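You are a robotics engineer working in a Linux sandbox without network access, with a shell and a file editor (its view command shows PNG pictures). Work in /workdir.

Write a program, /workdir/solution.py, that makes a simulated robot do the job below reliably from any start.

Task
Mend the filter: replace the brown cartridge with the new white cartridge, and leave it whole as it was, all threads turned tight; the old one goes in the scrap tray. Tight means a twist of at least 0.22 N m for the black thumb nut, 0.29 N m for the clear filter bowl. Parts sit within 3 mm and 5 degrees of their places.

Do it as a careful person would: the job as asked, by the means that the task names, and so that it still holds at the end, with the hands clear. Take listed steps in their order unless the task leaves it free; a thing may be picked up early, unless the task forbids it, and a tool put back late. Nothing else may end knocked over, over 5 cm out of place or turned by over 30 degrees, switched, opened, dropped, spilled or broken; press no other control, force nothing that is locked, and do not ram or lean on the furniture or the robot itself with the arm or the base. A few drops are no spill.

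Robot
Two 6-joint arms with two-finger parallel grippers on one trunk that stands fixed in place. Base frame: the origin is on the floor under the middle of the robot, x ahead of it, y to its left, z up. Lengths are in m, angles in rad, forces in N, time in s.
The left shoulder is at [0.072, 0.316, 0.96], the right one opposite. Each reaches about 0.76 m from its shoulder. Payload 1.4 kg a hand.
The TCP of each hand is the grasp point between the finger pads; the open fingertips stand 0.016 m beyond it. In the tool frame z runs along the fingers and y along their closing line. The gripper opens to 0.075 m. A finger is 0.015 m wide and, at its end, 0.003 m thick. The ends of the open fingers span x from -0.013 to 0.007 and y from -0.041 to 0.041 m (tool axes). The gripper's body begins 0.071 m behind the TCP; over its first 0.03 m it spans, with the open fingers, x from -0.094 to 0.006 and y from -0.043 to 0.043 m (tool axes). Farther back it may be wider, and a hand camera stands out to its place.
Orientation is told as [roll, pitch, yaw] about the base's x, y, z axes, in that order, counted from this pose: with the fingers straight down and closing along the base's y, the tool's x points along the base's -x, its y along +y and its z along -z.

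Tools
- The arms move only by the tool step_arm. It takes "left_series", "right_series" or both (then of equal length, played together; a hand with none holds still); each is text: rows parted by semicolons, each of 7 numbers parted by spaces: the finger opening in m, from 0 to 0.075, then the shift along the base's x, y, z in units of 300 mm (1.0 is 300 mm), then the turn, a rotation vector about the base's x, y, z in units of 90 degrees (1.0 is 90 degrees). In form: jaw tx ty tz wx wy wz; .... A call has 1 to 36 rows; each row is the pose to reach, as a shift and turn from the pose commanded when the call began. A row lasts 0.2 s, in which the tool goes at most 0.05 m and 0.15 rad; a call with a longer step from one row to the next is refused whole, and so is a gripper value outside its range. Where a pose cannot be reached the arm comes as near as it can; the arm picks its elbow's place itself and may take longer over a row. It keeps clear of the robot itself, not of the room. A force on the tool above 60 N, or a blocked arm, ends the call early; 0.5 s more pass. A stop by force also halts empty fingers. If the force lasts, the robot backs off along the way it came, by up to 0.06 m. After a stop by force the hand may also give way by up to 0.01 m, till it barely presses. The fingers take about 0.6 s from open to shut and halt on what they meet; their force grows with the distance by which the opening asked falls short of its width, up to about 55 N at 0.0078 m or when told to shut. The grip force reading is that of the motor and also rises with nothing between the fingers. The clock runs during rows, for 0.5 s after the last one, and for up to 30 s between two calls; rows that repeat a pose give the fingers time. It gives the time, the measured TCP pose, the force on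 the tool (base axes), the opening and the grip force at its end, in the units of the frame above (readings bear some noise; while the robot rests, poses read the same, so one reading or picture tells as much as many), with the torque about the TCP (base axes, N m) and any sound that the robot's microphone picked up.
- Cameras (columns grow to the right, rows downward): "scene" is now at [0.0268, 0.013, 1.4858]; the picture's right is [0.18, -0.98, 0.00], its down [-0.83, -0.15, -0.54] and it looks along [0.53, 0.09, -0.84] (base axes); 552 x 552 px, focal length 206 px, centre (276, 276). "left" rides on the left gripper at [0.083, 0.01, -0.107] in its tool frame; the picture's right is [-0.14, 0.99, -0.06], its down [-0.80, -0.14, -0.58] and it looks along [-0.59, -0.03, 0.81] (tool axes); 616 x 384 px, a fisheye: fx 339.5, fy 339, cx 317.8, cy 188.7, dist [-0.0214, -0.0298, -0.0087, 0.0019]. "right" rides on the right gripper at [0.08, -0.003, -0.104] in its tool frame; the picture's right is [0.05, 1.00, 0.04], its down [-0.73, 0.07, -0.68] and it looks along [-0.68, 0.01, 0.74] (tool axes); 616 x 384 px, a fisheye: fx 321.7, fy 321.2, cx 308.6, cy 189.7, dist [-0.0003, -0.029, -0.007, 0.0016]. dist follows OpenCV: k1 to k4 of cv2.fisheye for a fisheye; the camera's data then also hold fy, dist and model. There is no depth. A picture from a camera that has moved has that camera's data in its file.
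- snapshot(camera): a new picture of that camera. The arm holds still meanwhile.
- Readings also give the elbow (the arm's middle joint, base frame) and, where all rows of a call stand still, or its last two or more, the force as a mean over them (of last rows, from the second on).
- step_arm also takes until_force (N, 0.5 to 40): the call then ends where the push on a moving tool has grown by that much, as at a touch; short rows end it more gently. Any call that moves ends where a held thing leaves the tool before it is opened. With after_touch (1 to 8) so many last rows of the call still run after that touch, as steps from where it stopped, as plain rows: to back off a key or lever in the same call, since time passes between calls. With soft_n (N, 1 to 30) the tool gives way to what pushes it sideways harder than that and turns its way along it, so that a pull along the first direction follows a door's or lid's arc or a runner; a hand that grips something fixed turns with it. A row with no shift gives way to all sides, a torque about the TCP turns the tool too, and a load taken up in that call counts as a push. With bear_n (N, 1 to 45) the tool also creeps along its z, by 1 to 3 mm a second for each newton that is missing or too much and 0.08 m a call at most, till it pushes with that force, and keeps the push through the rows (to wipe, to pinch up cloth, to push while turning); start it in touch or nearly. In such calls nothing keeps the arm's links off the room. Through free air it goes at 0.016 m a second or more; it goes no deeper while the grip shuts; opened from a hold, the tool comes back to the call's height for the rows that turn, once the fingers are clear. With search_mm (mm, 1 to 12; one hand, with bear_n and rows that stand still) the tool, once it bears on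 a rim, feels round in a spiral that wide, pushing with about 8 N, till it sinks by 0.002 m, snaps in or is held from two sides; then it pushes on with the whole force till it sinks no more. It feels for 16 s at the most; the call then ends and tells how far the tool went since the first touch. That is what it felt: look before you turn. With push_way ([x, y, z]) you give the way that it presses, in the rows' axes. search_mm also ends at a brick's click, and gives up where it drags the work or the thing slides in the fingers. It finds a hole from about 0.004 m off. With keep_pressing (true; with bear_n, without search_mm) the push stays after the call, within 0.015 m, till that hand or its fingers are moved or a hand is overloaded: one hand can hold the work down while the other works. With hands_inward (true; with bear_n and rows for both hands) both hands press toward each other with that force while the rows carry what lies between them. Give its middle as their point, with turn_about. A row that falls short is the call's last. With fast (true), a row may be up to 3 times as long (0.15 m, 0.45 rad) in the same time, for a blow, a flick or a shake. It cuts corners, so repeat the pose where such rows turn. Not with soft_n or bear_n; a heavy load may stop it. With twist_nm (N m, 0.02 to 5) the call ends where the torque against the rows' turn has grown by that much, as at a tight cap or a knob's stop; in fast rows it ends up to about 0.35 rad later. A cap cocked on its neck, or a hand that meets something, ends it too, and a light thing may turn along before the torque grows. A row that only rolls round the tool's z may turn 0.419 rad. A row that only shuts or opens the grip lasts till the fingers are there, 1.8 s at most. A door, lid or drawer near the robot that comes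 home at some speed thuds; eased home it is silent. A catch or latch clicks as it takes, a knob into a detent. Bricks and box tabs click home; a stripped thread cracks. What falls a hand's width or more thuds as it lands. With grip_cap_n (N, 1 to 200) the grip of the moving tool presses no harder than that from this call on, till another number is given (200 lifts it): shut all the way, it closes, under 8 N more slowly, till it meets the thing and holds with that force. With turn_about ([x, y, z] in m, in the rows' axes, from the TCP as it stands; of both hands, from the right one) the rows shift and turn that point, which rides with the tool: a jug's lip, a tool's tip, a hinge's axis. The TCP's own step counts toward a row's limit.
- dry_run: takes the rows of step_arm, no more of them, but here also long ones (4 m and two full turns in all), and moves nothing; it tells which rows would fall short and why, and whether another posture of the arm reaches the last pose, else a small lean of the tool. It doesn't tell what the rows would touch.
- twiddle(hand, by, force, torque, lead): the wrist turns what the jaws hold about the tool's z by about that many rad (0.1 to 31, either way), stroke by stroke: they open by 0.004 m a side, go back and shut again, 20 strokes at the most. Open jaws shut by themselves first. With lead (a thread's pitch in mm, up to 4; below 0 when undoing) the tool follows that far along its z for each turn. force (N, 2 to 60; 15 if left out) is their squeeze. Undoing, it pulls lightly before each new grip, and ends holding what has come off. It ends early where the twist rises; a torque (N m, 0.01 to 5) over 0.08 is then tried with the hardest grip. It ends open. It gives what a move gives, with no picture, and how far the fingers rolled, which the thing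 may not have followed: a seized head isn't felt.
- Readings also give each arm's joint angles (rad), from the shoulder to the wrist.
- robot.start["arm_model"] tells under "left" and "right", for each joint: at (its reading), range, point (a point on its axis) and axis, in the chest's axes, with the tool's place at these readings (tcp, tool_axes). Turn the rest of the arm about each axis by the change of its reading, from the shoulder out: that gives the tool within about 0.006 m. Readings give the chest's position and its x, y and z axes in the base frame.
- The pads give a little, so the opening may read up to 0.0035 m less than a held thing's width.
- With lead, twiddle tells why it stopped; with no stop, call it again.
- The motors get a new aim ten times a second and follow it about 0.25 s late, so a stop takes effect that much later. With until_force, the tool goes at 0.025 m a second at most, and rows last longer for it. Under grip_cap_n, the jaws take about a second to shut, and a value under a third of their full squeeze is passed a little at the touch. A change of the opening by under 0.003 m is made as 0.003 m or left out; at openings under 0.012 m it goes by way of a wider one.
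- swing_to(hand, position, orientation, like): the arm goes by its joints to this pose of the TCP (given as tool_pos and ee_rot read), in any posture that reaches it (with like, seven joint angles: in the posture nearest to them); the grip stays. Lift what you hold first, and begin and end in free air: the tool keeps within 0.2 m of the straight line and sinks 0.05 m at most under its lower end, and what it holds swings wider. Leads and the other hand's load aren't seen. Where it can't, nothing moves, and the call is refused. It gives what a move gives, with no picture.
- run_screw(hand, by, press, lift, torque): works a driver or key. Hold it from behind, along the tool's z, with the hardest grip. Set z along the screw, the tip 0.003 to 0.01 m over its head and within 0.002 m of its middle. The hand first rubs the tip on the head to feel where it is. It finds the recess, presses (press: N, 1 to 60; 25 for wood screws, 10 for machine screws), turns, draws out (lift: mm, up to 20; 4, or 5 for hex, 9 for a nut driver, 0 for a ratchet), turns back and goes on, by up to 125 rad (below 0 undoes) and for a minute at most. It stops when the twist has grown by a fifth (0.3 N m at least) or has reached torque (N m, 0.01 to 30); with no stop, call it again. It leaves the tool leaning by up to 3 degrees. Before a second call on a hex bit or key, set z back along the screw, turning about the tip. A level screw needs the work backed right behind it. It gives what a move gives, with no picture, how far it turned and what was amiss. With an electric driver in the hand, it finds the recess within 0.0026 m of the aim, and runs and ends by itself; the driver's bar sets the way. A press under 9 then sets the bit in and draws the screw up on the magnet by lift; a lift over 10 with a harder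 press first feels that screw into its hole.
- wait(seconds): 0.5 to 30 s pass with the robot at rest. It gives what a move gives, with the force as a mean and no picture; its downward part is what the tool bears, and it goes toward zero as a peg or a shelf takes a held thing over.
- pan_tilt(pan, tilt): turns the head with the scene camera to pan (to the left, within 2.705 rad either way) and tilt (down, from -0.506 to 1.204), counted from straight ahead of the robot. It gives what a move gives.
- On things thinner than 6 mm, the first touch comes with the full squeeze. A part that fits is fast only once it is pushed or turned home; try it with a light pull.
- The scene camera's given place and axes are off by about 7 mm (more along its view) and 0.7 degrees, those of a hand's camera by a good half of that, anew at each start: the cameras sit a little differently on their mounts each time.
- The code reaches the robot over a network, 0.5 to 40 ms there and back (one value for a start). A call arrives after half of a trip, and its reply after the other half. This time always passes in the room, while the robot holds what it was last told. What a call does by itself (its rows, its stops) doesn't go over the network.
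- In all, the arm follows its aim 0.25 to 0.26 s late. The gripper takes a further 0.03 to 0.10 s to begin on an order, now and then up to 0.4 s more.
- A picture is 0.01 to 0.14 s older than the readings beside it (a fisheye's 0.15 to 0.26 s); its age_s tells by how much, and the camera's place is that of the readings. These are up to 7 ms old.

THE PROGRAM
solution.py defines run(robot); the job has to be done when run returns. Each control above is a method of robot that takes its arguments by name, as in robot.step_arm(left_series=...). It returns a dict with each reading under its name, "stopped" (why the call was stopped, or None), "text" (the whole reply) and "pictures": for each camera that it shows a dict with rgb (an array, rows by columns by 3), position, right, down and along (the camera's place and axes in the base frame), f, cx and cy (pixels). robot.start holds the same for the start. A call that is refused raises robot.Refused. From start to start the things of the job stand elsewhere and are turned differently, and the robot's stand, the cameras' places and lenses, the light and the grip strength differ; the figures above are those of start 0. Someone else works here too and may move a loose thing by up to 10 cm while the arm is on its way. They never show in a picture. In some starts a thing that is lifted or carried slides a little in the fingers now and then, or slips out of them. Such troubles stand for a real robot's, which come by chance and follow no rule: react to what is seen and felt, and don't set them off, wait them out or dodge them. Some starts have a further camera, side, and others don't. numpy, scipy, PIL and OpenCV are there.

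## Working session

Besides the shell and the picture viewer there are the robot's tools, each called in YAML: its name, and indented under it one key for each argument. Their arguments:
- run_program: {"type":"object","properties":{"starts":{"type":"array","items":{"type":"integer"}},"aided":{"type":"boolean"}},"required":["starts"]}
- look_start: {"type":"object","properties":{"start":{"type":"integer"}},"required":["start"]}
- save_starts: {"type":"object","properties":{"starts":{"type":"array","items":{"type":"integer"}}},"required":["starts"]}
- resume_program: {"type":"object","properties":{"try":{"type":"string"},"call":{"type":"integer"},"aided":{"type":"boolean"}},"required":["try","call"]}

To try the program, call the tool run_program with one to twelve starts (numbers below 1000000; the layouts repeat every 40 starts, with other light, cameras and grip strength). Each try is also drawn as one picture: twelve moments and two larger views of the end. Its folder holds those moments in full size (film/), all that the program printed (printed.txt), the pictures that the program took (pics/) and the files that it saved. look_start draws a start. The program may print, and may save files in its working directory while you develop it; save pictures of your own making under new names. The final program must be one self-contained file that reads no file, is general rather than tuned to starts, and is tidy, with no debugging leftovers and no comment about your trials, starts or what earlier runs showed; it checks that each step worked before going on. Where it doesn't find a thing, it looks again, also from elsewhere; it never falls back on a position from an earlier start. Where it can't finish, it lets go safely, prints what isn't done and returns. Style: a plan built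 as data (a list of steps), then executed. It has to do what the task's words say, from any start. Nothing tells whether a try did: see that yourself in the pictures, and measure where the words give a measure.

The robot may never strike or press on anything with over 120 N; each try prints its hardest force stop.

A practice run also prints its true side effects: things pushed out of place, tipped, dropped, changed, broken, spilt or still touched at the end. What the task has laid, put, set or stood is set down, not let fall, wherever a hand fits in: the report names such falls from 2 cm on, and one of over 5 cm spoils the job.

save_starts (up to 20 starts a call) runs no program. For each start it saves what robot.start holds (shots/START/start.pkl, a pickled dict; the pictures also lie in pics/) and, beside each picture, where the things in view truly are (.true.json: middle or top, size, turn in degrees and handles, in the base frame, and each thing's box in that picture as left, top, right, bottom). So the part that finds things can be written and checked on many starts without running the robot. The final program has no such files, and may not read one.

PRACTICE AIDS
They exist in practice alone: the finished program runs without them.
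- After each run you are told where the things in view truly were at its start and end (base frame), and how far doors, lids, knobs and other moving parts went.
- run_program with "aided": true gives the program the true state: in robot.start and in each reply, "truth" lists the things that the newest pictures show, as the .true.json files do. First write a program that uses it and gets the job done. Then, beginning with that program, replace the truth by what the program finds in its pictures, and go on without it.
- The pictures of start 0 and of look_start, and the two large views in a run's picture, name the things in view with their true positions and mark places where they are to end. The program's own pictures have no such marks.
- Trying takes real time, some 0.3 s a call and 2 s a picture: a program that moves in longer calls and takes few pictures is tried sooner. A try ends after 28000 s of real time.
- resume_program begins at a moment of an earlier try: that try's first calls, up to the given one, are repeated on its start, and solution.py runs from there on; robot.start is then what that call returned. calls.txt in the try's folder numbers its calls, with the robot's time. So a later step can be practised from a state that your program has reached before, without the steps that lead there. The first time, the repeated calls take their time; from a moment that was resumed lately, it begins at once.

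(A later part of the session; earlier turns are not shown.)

View /workdir/v/a.png

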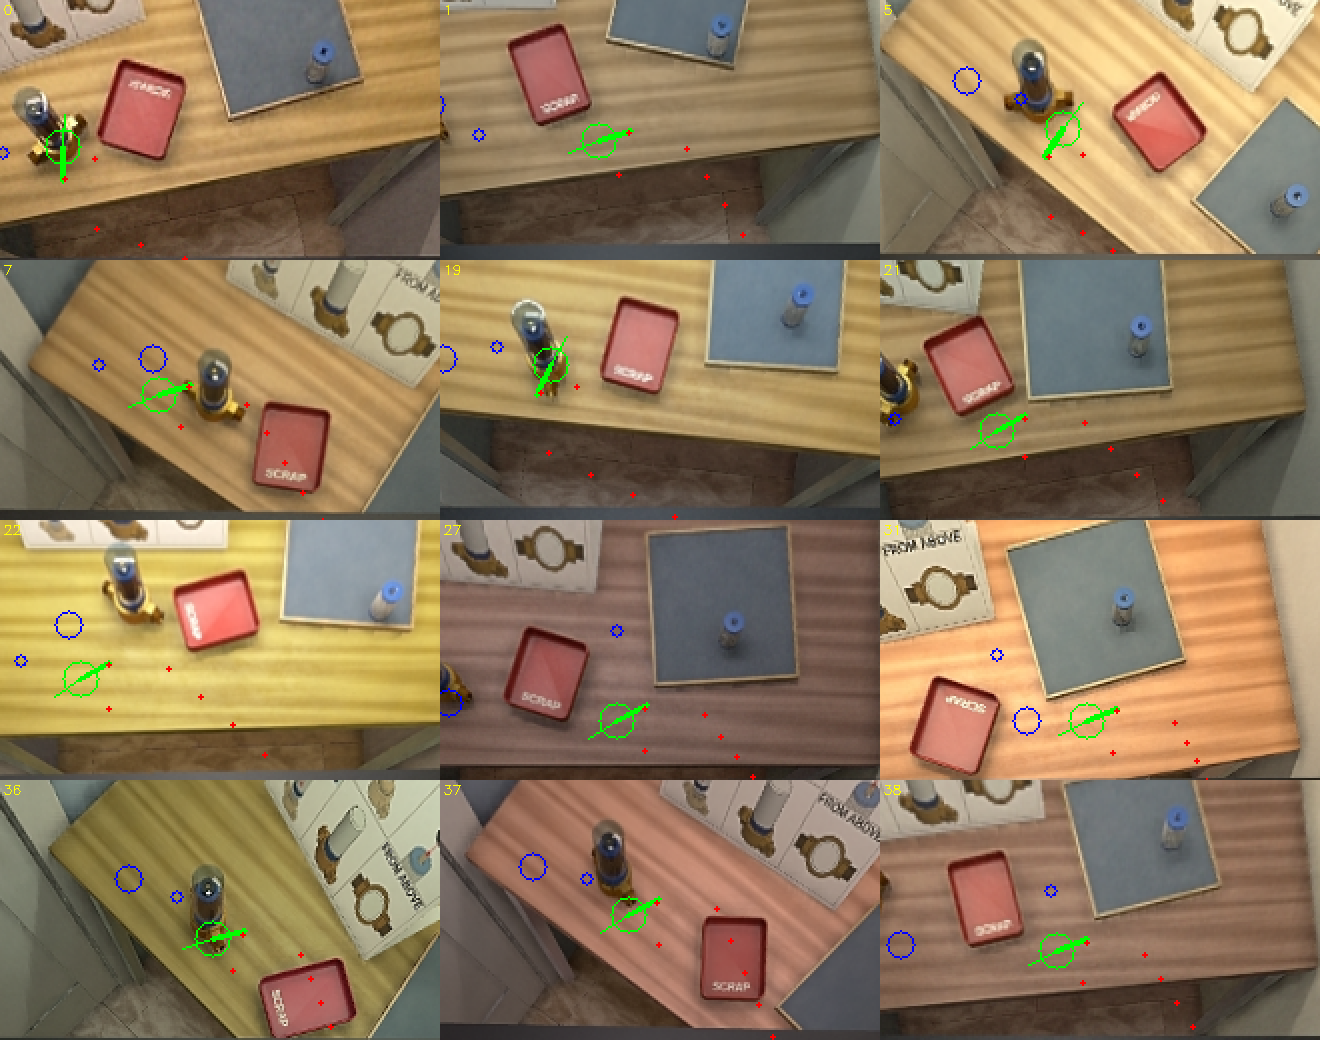

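```bash
cd /workdir && wc -l src/*.py && cat src/j_carry.py src/k_screw.py
```

```text
   204 src/a_base.py
   154 src/b_model.py
   175 src/c_belief.py
   141 src/d_sight.py
   203 src/e_arm.py
   187 src/f_bench.py
   151 src/g_room.py
   228 src/h_plan.py
   207 src/i_look.py
   201 src/j_carry.py
   166 src/k_screw.py
   227 src/l_steps.py
    44 src/m_run.py
     7 src/z_run.py
  2295 total
# --------------------------------------------------------------------------
# Picking up and setting down
# --------------------------------------------------------------------------

FILTER_WEIGHT = 7.0
STEEPEST = (-0.58, 0.8)  # how far a hand near the table can pitch either way


def holds(arm, name):
    return abs(arm.gap - GRIPS[name].width * arm.belief.size) < 0.004 and arm.jaw < arm.gap - 0.0005


def holds_port(rig):
    return rig.right.jaw == 0 and not rig.right.part and 0.02 < rig.right.gap / rig.belief.size < 0.028


def close_on(rig, arm, name):
    belief = rig.belief
    if name == "head" and not belief.get("home").any():
        belief.mark_home()
    rig.set_jaw(arm, 0.0, GRIPS[name].force)
    if not holds(arm, name):
        rig.lost.add(name)
        raise Trouble(f"the {TITLES[name]} is not between the fingers")
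    belief.hang(name, arm.side)
    belief.loosen(name, GRIPPED)
    arm.burden = PULL * FILTER_WEIGHT * (name == "head")


def check_grip(rig, arm, name, *others):
    """See how a part sits in the fingers by now."""
    if not holds(arm, name):
        raise Trouble(f"the {TITLES[name]} has slipped out")
    rig.belief.loosen(name, SLID / 10)
    check(rig, arm, name, *others)


def straddle(rig, arm, name, yaw, pitch=0.0):
    """Bring the open fingers around a part."""
    belief = rig.belief
    whole = "head" if belief.parents[name] == "head" else name

    def seen_grip():
        check(rig, arm, whole)
        hand = hand_on(belief, name, belief.pose(name), yaw, pitch)
        if norm(offset(planned, hand)[:3]) > 0.015:
            rig.lost.add(whole)
            raise Trouble(f"the {TITLES[whole]} has moved")
        return hand

    planned = hand_on(belief, name, belief.pose(name), yaw, pitch)
    arm.jaw = max(arm.jaw, GRIPS[name].opening)
    travel(rig, arm, backed(planned, 0.05))
    hand, arm.jaw = seen_grip(), GRIPS[name].opening
    if norm(offset(planned, hand)[:3]) > 0.004:
        rig.reach(arm, backed(hand, 0.045))
        hand = seen_grip()
    rig.reach(arm, hand, 0.002, 0.015)
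    hand = seen_grip()
    if norm(offset(arm.pose, hand)[:3]) > 0.002:
        rig.reach(arm, hand, 0.0015)


def lift(rig, arm, name):
    belief, foot = rig.belief, rig.belief.point(name)
    pose, height = arm.pose, lift_needed(belief, name, foot)
    if over_head(belief, name, foot):
        pose = carrying(arm, name, frame(EYE, [*belief.point("head")[:2], foot[2]]), yaw_of(pose))
    if height > 0.003:
        rig.reach(arm, shifted(pose, UP * height), 0.0025, 0.012)


def take(rig, arm, name, goal):
    """Have a part in the hand and free of what it sat on, in a grip that will do at the goal."""
    if arm.part != name:
        straddle(rig, arm, name, *choose_grip(rig, arm, name, goal))
        close_on(rig, arm, name)
    lift(rig, arm, name)
    check_grip(rig, arm, name)


def bring_over(rig, arm, name, goal, height):
    """Carry a part to a height over its goal, and tell the hand's yaw."""
    yaw = choose_yaw(rig, arm, name, goal)
    travel(rig, arm, carrying(arm, name, shifted(goal, UP * height), yaw))
    return yaw


def lower(rig, arm, name, goal, yaw):
    """Lower a part towards its goal till something bears it, and tell how far over the goal that is."""
    while arm.burden.any():
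        arm.burden = np.maximum(arm.burden - 3 * PULL, 0)
        rig.glide(arm, carrying(arm, name, goal, yaw), 0.004)
    for depth in (0.005, 0.01, 0.015, 0.02, 0.025):
        rig.glide(arm, carrying(arm, name, shifted(goal, -UP * depth), yaw), 0.006, rest=2)
        height = rig.belief.point(name)[2] - goal[2, 3]
        if height + depth > 0.003:
            return height
    raise Trouble(f"nothing bears the {TITLES[name]}")


def release(rig, arm, opening):
    """Open the fingers and draw them back from whatever is between them."""
    arm.burden = NO_LOAD
    rig.relax(arm)
    spheres = placed_spheres(inverse(arm.pose), np.vstack([part_spheres(rig.belief, name) for name in SHAPES]))
    depths = [0.7 * radius - z for x, y, z, radius in spheres if abs(x + 0.02) < 0.04 and abs(y) < 0.03 and z > -0.06]
    clear = backed(arm.pose, 0.03 + max([0.02, *depths]))
    rig.set_jaw(arm, opening)
    rig.glide(arm, clear, 0.015, rest=3)


def set_down(rig, arm, name, goal, yaw):
    """Stand a part that hovers over its goal on it."""
    belief = rig.belief
    check_grip(rig, arm, name)
    rig.reach(arm, carrying(arm, name, shifted(goal, UP * 0.008), yaw), stride=0.015)
    if lower(rig, arm, name, goal, yaw) > 0.007:
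        rig.bench.bar(goal[:3, 3])
        raise Trouble(f"something lies where the {TITLES[name]} is to stand")
    belief.hang(name, "table")
    belief.reset(name, [goal[2, 3] - belief.table, 0, 0], [0.002 * (name != "head"), 0, 0], [2, 3, 4])
    belief.loosen(name, NUDGED)
    release(rig, arm, GRIPS[name].opening)
    check(rig, arm, name)


def shift_part(rig, arm, name, goal):
    take(rig, arm, name, goal)
    goal = shifted(goal, UP * (rig.belief.table - goal[2, 3]))
    set_down(rig, arm, name, goal, bring_over(rig, arm, name, goal, 0.018))


def lose(rig, name):
    """Note that a part has left the hand, and is to be sought under it."""
    belief = rig.belief
    belief.put(name, "table", [*belief.middle(name)[:2], 0, 0, 0, heading(belief.pose(name)[:3, 0])], ROUGHLY)
    rig.lost.add(name)


def lay_down(rig, arm, tip=0.0):
    """Lay what a hand holds on the bare table by feel, pitched by an angle about the fingers' closing line."""
    belief, name = rig.belief, arm.part
    rotation = turn(-tip * arm.pose[:3, 1]) @ belief.pose(name)[:3, :3]
    spot = rig.station[:3, 3] if name == "head" else choose_parking(rig, arm, name)
    goal = resting(belief, name, rotation, spot)
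    lift(rig, arm, name)
    lower(rig, arm, name, goal, bring_over(rig, arm, name, goal, 0.025))
    lose(rig, name)
    release(rig, arm, GRIPS[name].opening)


def turn_up(rig, arm, name):
    """Give a fallen part a quarter turn towards upright, or else bring it to where that can be done."""
    belief, obstacles = rig.belief, Obstacles(rig, arm, [name])
    pose = belief.pose(name)
    if abs(pose[2, 2]) < 0.7:
        ways = [(heading(pose[:3, 2]), *STEEPEST), (heading(-pose[:3, 2]), *STEEPEST[::-1])]
    else:
        ways = [(bearing(arm, pose[:3, 3]) + yaw, *pitches) for yaw in YAWS for pitches in (STEEPEST, STEEPEST[::-1])]
    ways += [(yaw, pitch, pitch) for yaw, _, _ in ways for pitch in (0.0, 0.4)]

    def strain(way):
        hand = hand_on(belief, name, pose, *way[:2])
        return obstacles.strain([hand, backed(hand, 0.05)], GRIPS[name].opening)

    yaw, first, last = easiest(ways, strain, f"standing the {TITLES[name]} up", lambda way: 1.2 * (way[1] == way[2]))
    straddle(rig, arm, name, yaw, first)
    close_on(rig, arm, name)
    lay_down(rig, arm, last - first)


def recover(rig, arm, name):
    """Find a part if it is lost, and stand it up if it has fallen over."""
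    belief = rig.belief
    for _ in range(6):
        if arm.part == name and (name in rig.lost or belief.pose(name)[2, 2] < 0.9):
            lay_down(rig, arm)
        if name in rig.lost:
            find(rig, arm, name)
        if belief.pose(name)[2, 2] > 0.8:
            return
        turn_up(rig, arm, name)
    raise Trouble(f"the {TITLES[name]} does not stay upright")


def on_head(belief, height):
    return frame(EYE, belief.point("head", height))


def centre_over_head(rig, arm, name, height, yaw, within):
    """Hold a part at a height on the head's axis, as both hands' cameras see it."""
    belief = rig.belief
    for slack in (0.0003, 0.0006, 0.0009, 0.0011, 0.0013):
        rig.reach(arm, carrying(arm, name, on_head(belief, height), yaw), within, 0.012)
        check_from_both_sides(rig, arm, name, "head")
        if norm((belief.point(name) - belief.point("head"))[:2]) < within + slack:
            return
    raise Trouble(f"the {TITLES[name]} does not come over the middle of the head")


# --------------------------------------------------------------------------
# Turning threads: the left hand turns, the right one holds the head
# --------------------------------------------------------------------------

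SEATED = 0.2  # a twist in N m that a running thread does not give
NEARLY_HOME = 0.004  # a part that stops higher over its seat has not run down its thread


def arc(point, first, last, rise=0.0, step=0.3):
    """Poses of the hand that turn it about the upright line through a point."""
    shares = np.linspace(0, 1, int(abs(last - first) / step) + 2)[1:]
    return [grip_pose(point + UP * rise * share, first + (last - first) * share) for share in shares]


def twist(rig):
    """The clockwise torque of the left hand, by its wrist's give and by the motors, whichever is less."""
    arm = rig.left
    clockwise = -arm.chain.links(arm.joints)[2][5, 2]
    torques = np.array([clockwise * STIFFNESS[5] * (arm.aim - arm.joints)[5], rig.reply["left_torque"][2]])
    friction = np.array([STIFFNESS[5] * arm.trail[5], 0.08])
    return min(torques - np.clip(torques, -friction, friction), key=abs)


def stroke(rig, name, first, last, jaw, rise, pull, step=0.3):
    """Open, swing to one yaw, close and turn to another; tell how far the hand has risen in the turn."""
    arm, point = rig.left, rig.belief.point(name, GRIPS[name].height)
    back = arm.path(arc(point, yaw_of(arm.pose), first))
    swing = [arm.aim] + arm.aims(back)
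    for joints in back:
        arm.pass_through(joints)
    turning = arm.aims(arm.path(arc(point, first, last, rise, step)), PULL * pull)
    aims = swing + swing[-1:] * 3 + turning + turning[-1:] * 2
    jaws = [GRIPS[name].opening] * (len(swing) + 1) + [jaw] * (len(turning) + 4)
    rig.play(arm, aims, jaws, fast=True, grip_cap_n=200)
    if not holds_port(rig):
        raise Trouble("the head has slipped from the right hand")
    if arm.gap < GRIPS[name].width * rig.belief.size - 0.004:
        lose(rig, name)
        raise Trouble(f"the {TITLES[name]} is not between the fingers")
    return arm.pose[2, 3] - point[2]


def thread_height(belief, name):
    """How far a part is over its seat."""
    return belief.get(name)[2] - SEATS[name]


def note_turn(belief, name, angle):
    travel_along = THREADS[name].pitch * angle / (2 * np.pi)
    height = np.clip(thread_height(belief, name) + travel_along, -0.001, THREADS[name].length + 0.002)
    belief.mean[belief.slots[name][2]] = SEATS[name] + height
    belief.loosen(name, [0, 0, travel_along, 0, 0, 0])
    belief.loosen("head", NUDGED / 3)


def height_over_head(belief, name):
    return (belief.point(name) - belief.point("head"))[2] / belief.size


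def comes_off(rig, name):
    """Try whether the gripped part follows the hand up."""
    belief, arm, start = rig.belief, rig.left, rig.left.pose
    rig.glide(arm, shifted(start, UP * 0.008), 0.004, rest=3)
    if arm.pose[2, 3] > start[2, 3] + 0.004:
        on_thread = belief.get(name)
        belief.put(name, "left", [-GRIP_LINE[0], 0, -GRIPS[name].height * belief.size, 0, 0, 0], GRIPPED + RAISED)
        top = SEATS[name] + THREADS[name].length
        if not missing(rig, arm, name) and height_over_head(belief, name) > top + 0.003:
            return True
        belief.put(name, "head", on_thread, RAISED)
    rig.glide(arm, hand_on(belief, name, belief.pose(name), yaw_of(start)), 0.004)
    return False


def unscrew(rig, name):
    """Turn a part back, pulling lightly, till it is free in the hand."""
    belief, arm, thread = rig.belief, rig.left, THREADS[name]
    first, last = sweep(rig, belief.pose("head"))
    straddle(rig, arm, name, first)
    jaw = GRIPS[name].width * belief.size - 0.005
    for count in range(int(3.5 * np.pi * thread.length / thread.pitch / (last - first))):
        if count == 0 or twist(rig) < -SEATED:
            rise = stroke(rig, name, first, last, 0.0, 0.003, 3.0, 0.08)
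        else:
            rise = stroke(rig, name, first, last, jaw, 0.003, 3.0)
        note_turn(belief, name, last - first)
        if rise > 0.0045 and comes_off(rig, name):
            return
        if count % 4 == 0:
            belief.loosen("head", NUDGED)
            check(rig, arm, "head")
    raise Trouble(f"the {TITLES[name]} does not come off")


def start_thread(rig, name):
    """Set a part squarely on its thread and give it a first turn."""
    belief, arm, thread = rig.belief, rig.left, THREADS[name]
    last, first = sweep(rig, belief.pose("head"))
    top = SEATS[name] + thread.length
    take(rig, arm, name, on_head(belief, top))
    if norm(belief.get(name)[3:5]) > 0.12 or abs(belief.get(name)[0] + GRIP_LINE[0]) > 0.008:
        shift_part(rig, arm, name, frame(EYE, choose_parking(rig, arm, name)))  # for a straighter grip
        take(rig, arm, name, on_head(belief, top))
    clear = lift_needed(belief, name, belief.point("head")) / belief.size
    travel(rig, arm, carrying(arm, name, on_head(belief, clear), first - 0.2))
    check_grip(rig, arm, name, "head")
    if name == "bowl":
        centre_over_head(rig, arm, name, clear - 0.005, first - 0.2, 0.002)
    centre_over_head(rig, arm, name, top + 0.008, first, 0.0009)
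    rig.glide(arm, carrying(arm, name, on_head(belief, top - 0.001), first), 0.003, -3 * PULL, rest=2)
    start, axis = arm.pose, belief.point("head")
    turning = [spun(start, axis, angle) for angle in np.linspace(0, last - first, 15)[1:]]
    rig.follow(arm, arm.path(turning), -4 * PULL, rest=3)
    belief.loosen("head", NUDGED / 3)
    belief.loosen(name, GRIPPED)
    check_from_both_sides(rig, arm, name, "head")
    if height_over_head(belief, name) > top + 0.0012:
        raise Trouble(f"the {TITLES[name]} has not sunk onto its thread")
    belief.put(name, "head", [0, 0, height_over_head(belief, name), 0, 0, 0], RAISED / 2)


def run_down(rig, name):
    """Turn a part down to its seat, in a grip so light that it slips there."""
    belief, arm, thread = rig.belief, rig.left, THREADS[name]
    last, first = sweep(rig, belief.pose("head"))
    jaw = arm.gap - thread.squeeze
    for count in range(int(3 * np.pi * thread.length / thread.pitch / (first - last))):
        stroke(rig, name, first, last, jaw, thread.pitch * (last - first) / (2 * np.pi), -1.5 * (count < 3))
        note_turn(belief, name, last - first)
        if twist(rig) > SEATED:
            break
        if count % 4 == 3:
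            check(rig, arm, "head")
    rig.relax(arm)
    rig.set_jaw(arm, GRIPS[name].opening)
    check_seat(rig, name)


def check_seat(rig, name):
    rig.belief.loosen("head", NUDGED)
    check_from_both_sides(rig, rig.left, "head", name)
    if thread_height(rig.belief, name) > NEARLY_HOME:
        raise Trouble(f"the {TITLES[name]} has not run down its thread")


def tighten(rig, name):
    """Turn a part on in the hardest grip, little by little, till its twist is well over what is asked."""
    belief, arm, thread = rig.belief, rig.left, THREADS[name]
    last, first = sweep(rig, belief.pose("head"))
    for _ in range(8):
        yaw = first - 0.03
        stroke(rig, name, first, yaw, 0.0, 0.0, 0.0)
        point, firm = belief.point(name, GRIPS[name].height), 0
        while yaw > last and firm < 2:
            step = np.clip((thread.torque - twist(rig)) / 4, 0.025, 0.12)
            rig.follow(arm, arm.path([grip_pose(point, yaw - step)]), rest=2)
            yaw, firm = yaw - step, firm + 1 if twist(rig) > thread.torque else 0
        rig.relax(arm)
        note_turn(belief, name, yaw - first)
        belief.loosen("head", NUDGED)
        if firm == 2:
            return
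        check(rig, arm, "head")
    raise Trouble(f"the {TITLES[name]} does not get tight")
```

```bash
cd /workdir && cat src/l_steps.py src/m_run.py src/z_run.py src/i_look.py
```

```text
# --------------------------------------------------------------------------
# The steps of the job
# --------------------------------------------------------------------------

def survey(rig):
    belief = rig.belief
    for arm in (rig.left, rig.right):
        rig.play(arm, np.linspace(arm.joints, PARKED, 15)[1:])
    picture = take_overview(rig)
    rig.bench = Bench(picture, belief.table)
    caps = cap_places(picture, belief.table + 0.067, rig.bench.from_mat < 0.1)
    if not caps:
        raise Trouble("the white cartridge is not to be seen")
    belief.put("new", "table", [*caps[0], MAT_TOP, 0, 0, 0], ROUGHLY)
    belief.put("head", "table", [*rig.bench.filter_places[0], 0, 0, 0, 0], ROUGHLY)
    belief.put("old", "head", [0, 0, SEATS["old"], 0, 0, 0], NUDGED / 6)
    for name in THREADS:
        belief.put(name, "head", [0, 0, SEATS[name] + 0.0005, 0, 0, 0], RAISED / 2)


def look_closer(rig):
    study(rig, rig.left)
    locate_tray(rig, rig.left)


def stands_at(belief, goal, shift, angle):
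    way = offset(belief.pose("head"), goal)
    return belief.parents["head"] == "table" and norm(way[:2]) < shift and norm(way[3:]) < angle


def move_filter(rig, goal):
    recover(rig, rig.left, "head")
    if not stands_at(rig.belief, goal, 0.005, 0.05):
        shift_part(rig, rig.left, "head", goal)
    if not stands_at(rig.belief, goal, 0.012, 0.1):
        raise Trouble("the filter has come down beside its place")


def bring_filter(rig):
    belief = rig.belief
    if rig.station is None or rig.bench.bare(rig.station[:3, 3]) < 0.03:
        rig.station = choose_station(rig)
    if not belief.get("home").any():  # either port will do, so the head's x is taken along the nearer one
        wanted = heading(rig.station[:3, 0])
        belief.mean[belief.slots["head"][5]] = wanted + wrapped(belief.get("head")[5] - wanted, np.pi)
    move_filter(rig, rig.station)
    study(rig, rig.left)


def return_filter(rig):
    move_filter(rig, rig.belief.home if rig.belief.get("home").any() else rig.station)


def hold_head(rig):
    belief, arm = rig.belief, rig.right

    def hand(distance):
        return backed(port_pose(rig, belief.pose("head")), distance)

    if holds_port(rig):
        way = offset(arm.pose, hand(0.0))
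        if norm(way[:3]) < 0.007 and norm(way[3:]) < 0.17:
            return
        let_go_of_head(rig)
    if not rig.left.part:
        park(rig, rig.left)
    if arm.pictures < 4 or "head" in rig.lost:
        study(rig, arm)
    travel(rig, arm, hand(0.08))
    check(rig, arm, "head")
    if norm(offset(arm.pose, hand(0.08))[:3]) > 0.025:
        raise Trouble("the filter has moved")
    arm.jaw = PORT_OPENING
    rig.reach(arm, hand(0.03), 0.003, 0.015)
    check(rig, arm, "head")
    rig.reach(arm, hand(0.025), 0.0015)
    rig.glide(arm, hand(0.0), 0.006, rest=3)
    rig.set_jaw(arm, 0.0)
    if arm.gap > 0.028 * belief.size:  # a fingertip has caught the port's hexagon
        rig.set_jaw(arm, PORT_OPENING)
        belief.loosen("head", NUDGED)
        check(rig, arm, "head")
        rig.glide(arm, shifted(hand(0.0), 0.003 * belief.pose("head")[:3, 0]), rest=3)
        rig.set_jaw(arm, 0.0)
    rig.relax(arm)
    belief.loosen("head", NUDGED)
    if not holds_port(rig):
        raise Trouble("the port is not between the fingers")
    check(rig, arm, "head")


def let_go_of_head(rig):
    release(rig, rig.right, PORT_OPENING)
    rig.belief.loosen("head", NUDGED)
    check(rig, rig.right, "head")
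    rig.glide(rig.right, backed(rig.right.pose, 0.03))


def clear_hands(rig):
    if holds_port(rig):
        let_go_of_head(rig)
    for arm in (rig.left, rig.right):
        if arm.part:
            lay_down(rig, arm)
        park(rig, arm)


def take_off(rig, name):
    belief, arm = rig.belief, rig.left
    recover(rig, arm, "head")
    recover(rig, arm, name)
    if belief.parents[name] == "head":
        hold_head(rig)
        unscrew(rig, name)
    spot = choose_parking(rig, arm, name)
    if arm.part or norm(belief.point(name) - spot) > 0.025:
        shift_part(rig, arm, name, frame(EYE, spot))


def in_tray(rig):
    return rig.belief.parents["old"] == "table" and look_up(rig.bench.from_tray, rig.belief.middle("old")) < -0.015


def scrap_cartridge(rig):
    belief, arm = rig.belief, rig.left
    recover(rig, arm, "head")
    locate_tray(rig, arm)
    if "old" in rig.lost and not arm.part:
        find(rig, arm, "old")
    if not in_tray(rig):
        recover(rig, arm, "old")
        goal = frame(EYE, [*rig.bench.tray, belief.table + TRAY_FLOOR])
        take(rig, arm, "old", goal)
        set_down(rig, arm, "old", goal, bring_over(rig, arm, "old", goal, TRAY_RIM + 0.01))
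        locate_tray(rig, arm)
    if not in_tray(rig):
        raise Trouble("the brown cartridge is not in the scrap tray")


def feel_down_rod(rig, arm, height, yaw):
    """Let the white cartridge down to a height, trying a little to each side where it sticks."""
    belief = rig.belief
    for count in range(9):
        aside = 0.001 * np.sqrt(3 * count) * level(2.4 * count)
        if count:
            over = on_head(belief, height_over_head(belief, "new") + 0.006)
            rig.glide(arm, carrying(arm, "new", shifted(over, aside), yaw), 0.005)
        rig.glide(arm, carrying(arm, "new", shifted(on_head(belief, height), aside), yaw), 0.005, rest=2)
        if height_over_head(belief, "new") < height + 0.004:
            return
    raise Trouble("the white cartridge sticks on the rod")


def fitting_arm(rig):
    """An arm that reaches the white cartridge and the head; the other one passes the cartridge on if need be."""
    belief = rig.belief
    arm = min(rig.left, rig.right, key=lambda each: (not each.part, stretch(each, belief.point("new"))))
    park(rig, rig.other(arm))
    recover(rig, arm, "new")
    if stretch(arm, belief.point("head")) > FAR:
        if arm.part or stretch(rig.other(arm), belief.point("new")) > FAR:
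            shift_part(rig, arm, "new", frame(EYE, choose_parking(rig, arm, "new")))
        park(rig, arm)
        arm = rig.other(arm)
    return arm


def fit_cartridge(rig):
    belief, arm = rig.belief, fitting_arm(rig)
    recover(rig, arm, "head")
    if belief.parents["new"] != "head":
        goal = on_head(belief, SEATS["new"])
        take(rig, arm, "new", goal)
        yaw = bring_over(rig, arm, "new", goal, lift_needed(belief, "new", goal[:3, 3]) + 0.005)
        face(rig, rig.other(arm), belief.point("head", 0.1), ROD_VIEW)
        check_grip(rig, arm, "new")
        check(rig, rig.other(arm), "head")
        centre_over_head(rig, arm, "new", ROD_TIP + 0.008, yaw, 0.0018)
        for height in (ROD_TIP - 0.009, ROD_TIP - 0.022, SEATS["new"] + 0.006):
            feel_down_rod(rig, arm, height, yaw)
        lower(rig, arm, "new", on_head(belief, SEATS["new"]), yaw)
        belief.put("new", "head", [0, 0, SEATS["new"], 0, 0, 0], NUDGED / 3)
        belief.loosen("head", NUDGED / 3)
        release(rig, arm, GRIPS["new"].opening)
    check_from_both_sides(rig, arm, "head", "new")


def screw_on(rig, name):
    belief, arm = rig.belief, rig.left
    recover(rig, arm, "head")
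    recover(rig, arm, name)
    hold_head(rig)
    if belief.parents[name] == "head" and thread_height(belief, name) > NEARLY_HOME:
        unscrew(rig, name)
    if belief.parents[name] == "head":
        straddle(rig, arm, name, sweep(rig, belief.pose("head"))[1])
        rig.set_jaw(arm, 0.0, GRIPS[name].force)
    else:
        start_thread(rig, name)
    run_down(rig, name)
    tighten(rig, name)
    release(rig, arm, GRIPS[name].opening)
    check_seat(rig, name)


Step = namedtuple("Step", "title action arguments", defaults=((),))

HANDS_AWAY = Step("take the hands away", clear_hands)
PLAN = [
    Step("look over the table", survey),
    Step("take a closer look at the filter and the scrap tray", look_closer),
    Step("stand the filter where both hands reach it", bring_filter),
    Step("hold the filter's head", hold_head),
    Step("unscrew the bowl and set it aside", take_off, ("bowl",)),
    Step("unscrew the thumb nut and set it aside", take_off, ("nut",)),
    Step("let go of the head", clear_hands),
    Step("put the brown cartridge in the scrap tray", scrap_cartridge),
    Step("put the white cartridge on the rod", fit_cartridge),
    Step("hold the head again", hold_head),
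    Step("screw the thumb nut on tight", screw_on, ("nut",)),
    Step("screw the bowl on tight", screw_on, ("bowl",)),
    Step("let go of the mended filter", clear_hands),
    Step("stand the filter back in its place", return_filter),
    HANDS_AWAY,
]


# --------------------------------------------------------------------------
# Carrying out the plan
# --------------------------------------------------------------------------

TRIES = 6


def take_stock(rig):
    """After a trouble: see what the hands still hold, and get them clear of the work."""
    rig.call("wait", seconds=1.0)
    for arm in (rig.left, rig.right):
        name = arm.part
        if name and holds(arm, name):
            lift(rig, arm, name)
            rig.belief.loosen(name, 2 * SLID)
            rig.lost = rig.lost - {name} | set(missing(rig, arm, name))
        elif name:
            lose(rig, name)
            release(rig, arm, GRIPS[name].opening)
        elif not is_parked(arm) and not (arm is rig.right and holds_port(rig)):
            release(rig, arm, max(arm.gap + 0.012, PORT_OPENING))


def attempt(rig, step):
    """Every step picks up from wherever a trouble has left it."""
    rig.left.shunned, rig.right.shunned = [], []
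    for count in range(TRIES):
        try:
            if count:
                take_stock(rig)
            step.action(rig, *step.arguments)
            return True
        except (Trouble, ValueError, IndexError, cv2.error) as trouble:
            print(f"Trying to {step.title}: {trouble}")
            for arm in (rig.left, rig.right):
                arm.shunned.append(arm.joints)
    return False


def give_up(rig, undone):
    attempt(rig, HANDS_AWAY)
    print("Not done:", "; ".join(step.title for step in undone if step is not HANDS_AWAY) or HANDS_AWAY.title)


def run(robot):
    rig = Rig(robot)
    for index, step in enumerate(PLAN):
        if not attempt(rig, step):
            give_up(rig, PLAN[index:])
            return
    print("The filter is mended.")
# --------------------------------------------------------------------------
# Looking
# --------------------------------------------------------------------------

SURE, FOUND, PLAUSIBLE = 0.55, 0.42, 0.35  # the share of a part's edges that a picture has to bear out

# Spreads of a part's pose: shift, lean and yaw.
ROUGHLY = np.array([0.02, 0.02, 0.0, 0.0, 0.0, 0.15])
NUDGED = np.array([0.003, 0.003, 0.0, 0.0, 0.0, 0.03])
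RAISED = np.array([0.0, 0.0, 0.002, 0.0, 0.0, 0.0])
LEANING = np.array([0.0, 0.0, 0.004, 0.15, 0.15, 0.0])
GRIPPED = np.array([0.001, 0.002, 0.001, 0.01, 0.01, 0.03])
SLID = np.array([0.003, 0.001, 0.005, 0.01, 0.06, 0.06])

# Views of a part: the hand's yaw from its arm's bearing, its pitch and its distance.
SEARCH_VIEWS = [(0.0, 0.3, 0.19), (0.8, 0.3, 0.24), (-0.8, 0.3, 0.24)]
STUDY_VIEWS = [(0.8, 0.2, 0.15), (-0.8, 0.2, 0.15), (0.0, 0.7, 0.13)]
CLOSE_VIEW, TRAY_VIEW, ROD_VIEW = (0.4, 0.55, 0.11), (0.0, 0.4, 0.21), (-0.3, 0.7, 0.17)
OVERVIEWS = [(0.0, 1.05), (0.25, 0.95), (-0.25, 0.95), (0.0, 1.2)]  # the scene camera's pan and tilt


def take_picture(rig, arm):
    belief = rig.belief
    picture = Picture(rig.robot.snapshot(camera=arm.side)["pictures"][arm.side])
    arm.pictures += 1
    if arm.pictures <= 2:
        belief.adopt(fit_outline(belief, picture, arm.side, []))
    picture.pose = belief.camera(arm.side)
    picture.covered |= hand_mask(picture, inverse(belief.mount(arm.side)), arm.gap, 3)
    cover(picture, bulk(rig.other(arm)))
    return picture


def take_overview(rig):
    pan, tilt = OVERVIEWS[rig.overviews % len(OVERVIEWS)]
    rig.overviews += 1
    rig.call("pan_tilt", pan=pan, tilt=tilt)
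    rig.call("wait", seconds=0.5)
    picture = Picture(rig.robot.snapshot(camera="scene")["pictures"]["scene"])
    cover(picture, np.vstack([bulk(rig.left), bulk(rig.right)]))
    return picture


def recognise(belief, picture, side, name):
    """Fit a part with all that it bears; where it is not as expected, allow that it has strayed."""
    names = [name, *belief.borne_by(name)]
    fit = fit_outline(belief, picture, side, names)
    if fit.score < SURE:
        doubting = deepcopy(belief)
        doubting.loosen(name, {"table": 4 * NUDGED, "head": RAISED, side: SLID}.get(belief.parents[name], 0.0))
        for each in belief.chains:
            doubting.loosen((each, "play"), ARM_ERRORS["play"][1])
        strayed = fit_outline(doubting, picture, side, names)
        fit = strayed if strayed.score > fit.score + 0.08 else fit
    if fit.score > PLAUSIBLE:
        belief.adopt(fit)
    return fit.score > PLAUSIBLE


def missing(rig, arm, *names):
    """Take a picture and tell which of these parts it does not show about where they should be."""
    picture = take_picture(rig, arm)
    return [name for name in names if not recognise(rig.belief, picture, arm.side, name)]


def check(rig, arm, *names):
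    absent = missing(rig, arm, *names)
    if absent:
        rig.lost.update(absent)
        raise Trouble(f"the {TITLES[absent[0]]} is not where it should be")


def check_from_both_sides(rig, arm, *names):
    """The other hand's view adds depth, but may well be barred."""
    check(rig, arm, *names)
    missing(rig, rig.other(arm), *names)


def face(rig, arm, point, view):
    """Bring a hand's camera to a view of a point, or as near to that view as there is room for."""
    obstacles = Obstacles(rig, arm)
    arm.jaw = arm.jaw if arm.part else OPEN

    def pose(change):
        yaw, pitch, distance = np.add(view, np.multiply(change, [1, 1, 0.06]))
        axes = pointing(bearing(arm, point) + yaw, pitch)
        return frame(axes, point - axes @ [0.035 - 0.44 * distance, 0, distance])  # just past the fingertips

    changes = [(more_yaw, more_pitch, farther) for more_yaw in YAWS for more_pitch in np.arange(-0.6, 0.7, 0.15)
               for farther in (0, 1, 2)]
    change = easiest(changes, lambda each: 2 * obstacles.strain([pose(each)], arm.spread), "looking", norm)
    travel(rig, arm, pose(change))


def locate_tray(rig, arm):
    for _ in range(3):
        face(rig, arm, np.r_[rig.bench.tray, rig.belief.table], TRAY_VIEW)
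        if rig.bench.follow_tray(take_picture(rig, arm), rig.belief.table):
            return
    raise Trouble("the views of the scrap tray do not agree")


def likely_places(rig, picture, name):
    """Where a picture has a part's colours, away from the parts that are accounted for."""
    belief, picture = rig.belief, deepcopy(picture)
    for other in set(SHAPES) - {name, *belief.borne_by(name)}:
        cover(picture, part_spheres(belief, other))
    likely = (distance_to(rig.bench.top) < 0.03) & (rig.bench.from_leaflet > 0)
    finder, height = {"head": (filter_places, 0.0), "nut": (nut_places, 0.01),
                      "bowl": (cap_places, 0.025)}.get(name, (cap_places, 0.045))
    return finder(picture, belief.table + height, likely)


def guesses(rig, picture, name):
    """The parents, poses and spreads that a lost part may have."""
    belief, last = rig.belief, rig.belief.middle(name)[:2]
    places = [last] + [place for place in likely_places(rig, picture, name) if norm(place - last) > 0.03]
    if name == "head":
        for place in places + [last + 0.07 * level(angle)[:2] for angle in np.arange(6) * np.pi / 3]:
            yield "table", [*place, 0, 0, 0, belief.get(name)[5]], ROUGHLY
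        yield "table", [*last, 0.005, 0, 0, belief.get(name)[5]], ROUGHLY + LEANING
        return
    if norm(last - belief.point("head")[:2]) < 0.05:
        height = SEATS[name] + (THREADS[name].length if name in THREADS else 0.0)
        yield "head", [0, 0, height, 0, 0, 0], NUDGED / 3 + RAISED
    leans = [np.zeros(2)] + [np.pi / 2 * level(angle)[:2] for angle in np.arange(0, 6.2, np.pi / 6)] + [[np.pi, 0]]
    for lean in leans if name in THREADS else leans[:7]:  # a cartridge's two ends are alike
        for place in places:
            pose = resting(belief, name, turn([*lean, 0]), np.r_[place, rig.bench.floor(place)])
            yield "table", [*pose[:3, 3], *lean, 0], ROUGHLY + (LEANING if abs(pose[2, 2]) < 0.5 else RAISED)


def with_ports(belief, picture, side):
    """The best fit of the whole filter over all the ways that its ports may point."""
    def turned(angle):
        trial = deepcopy(belief)
        trial.reset("head", belief.get("head")[5] + angle, 0.1, [5])
        return trial

    def score(trial):
        return Outline(trial, picture, side, ["ports"], trial.mean).refine(trial, trial.mean, (3, 2, 1.5, 1)).score

    best = max(map(turned, np.radians(np.arange(-90, 90, 10))), key=score)
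    return fit_outline(best, picture, side, ["head", *belief.borne_by("head")])


def has_room(belief, name):
    others = set(SHAPES) - {name, *belief.borne_by(name)}
    return all(gap_between(part_spheres(belief, name), part_spheres(belief, other)) > -0.02 for other in others)


def search(rig, arm, name):
    """Take a picture, believe the guess about a part that it bears out best, and tell whether one will do."""
    belief, picture, side = rig.belief, take_picture(rig, arm), arm.side
    picture.covered = cv2.dilate(picture.covered, np.ones((7, 7)))
    names = [name, *(each for each in belief.borne_by(name) if each != "ports")]
    best, best_parent = Fit(FOUND - 0.02, None, None, 0), None
    for parent, six, spread in guesses(rig, picture, name):
        trial = deepcopy(belief)
        trial.put(name, parent, six, spread)
        fit = fit_outline(trial, picture, side, names, tries=2)
        fit = fit._replace(score=fit.score * fit.count / (fit.count + 15))  # a few edges fit anywhere
        trial.adopt(fit)
        if fit.score > best.score + 0.02 and (parent == "head" or has_room(trial, name)):
            best, best_parent = fit, parent
        if name == "head" and best.score > SURE:
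            break
    if best_parent:
        belief.adopt(best)
        belief.parents[name] = best_parent
        if name == "head":
            belief.adopt(with_ports(belief, picture, side))
    return best_parent is not None


def haunts(rig, arm, name):
    """Points and views for seeking a part: where it was, then wherever the scene camera hints at it."""
    last = rig.belief.middle(name)
    for view in SEARCH_VIEWS:
        yield last, view
    park(rig, arm)
    for place in likely_places(rig, take_overview(rig), name):
        yield np.r_[place, last[2]], SEARCH_VIEWS[0]


def find(rig, arm, name):
    """Seek a part till two views agree on where it is."""
    for point, view in haunts(rig, arm, name):
        face(rig, arm, point, view)
        if search(rig, arm, name):
            found = rig.belief.middle(name)
            if name != "head":
                face(rig, arm, found, CLOSE_VIEW)
            if name == "head" or search(rig, arm, name) and norm(rig.belief.middle(name) - found) < 0.03:
                rig.lost.discard(name)
                return
    raise Trouble(f"the {TITLES[name]} is not to be found")


def study(rig, arm):
    """See the filter from several sides, which shows how the arm's readings are off."""
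    find(rig, arm, "head")
    for view in STUDY_VIEWS:
        face(rig, arm, rig.belief.middle("head"), view)
        check(rig, arm, "head")
```

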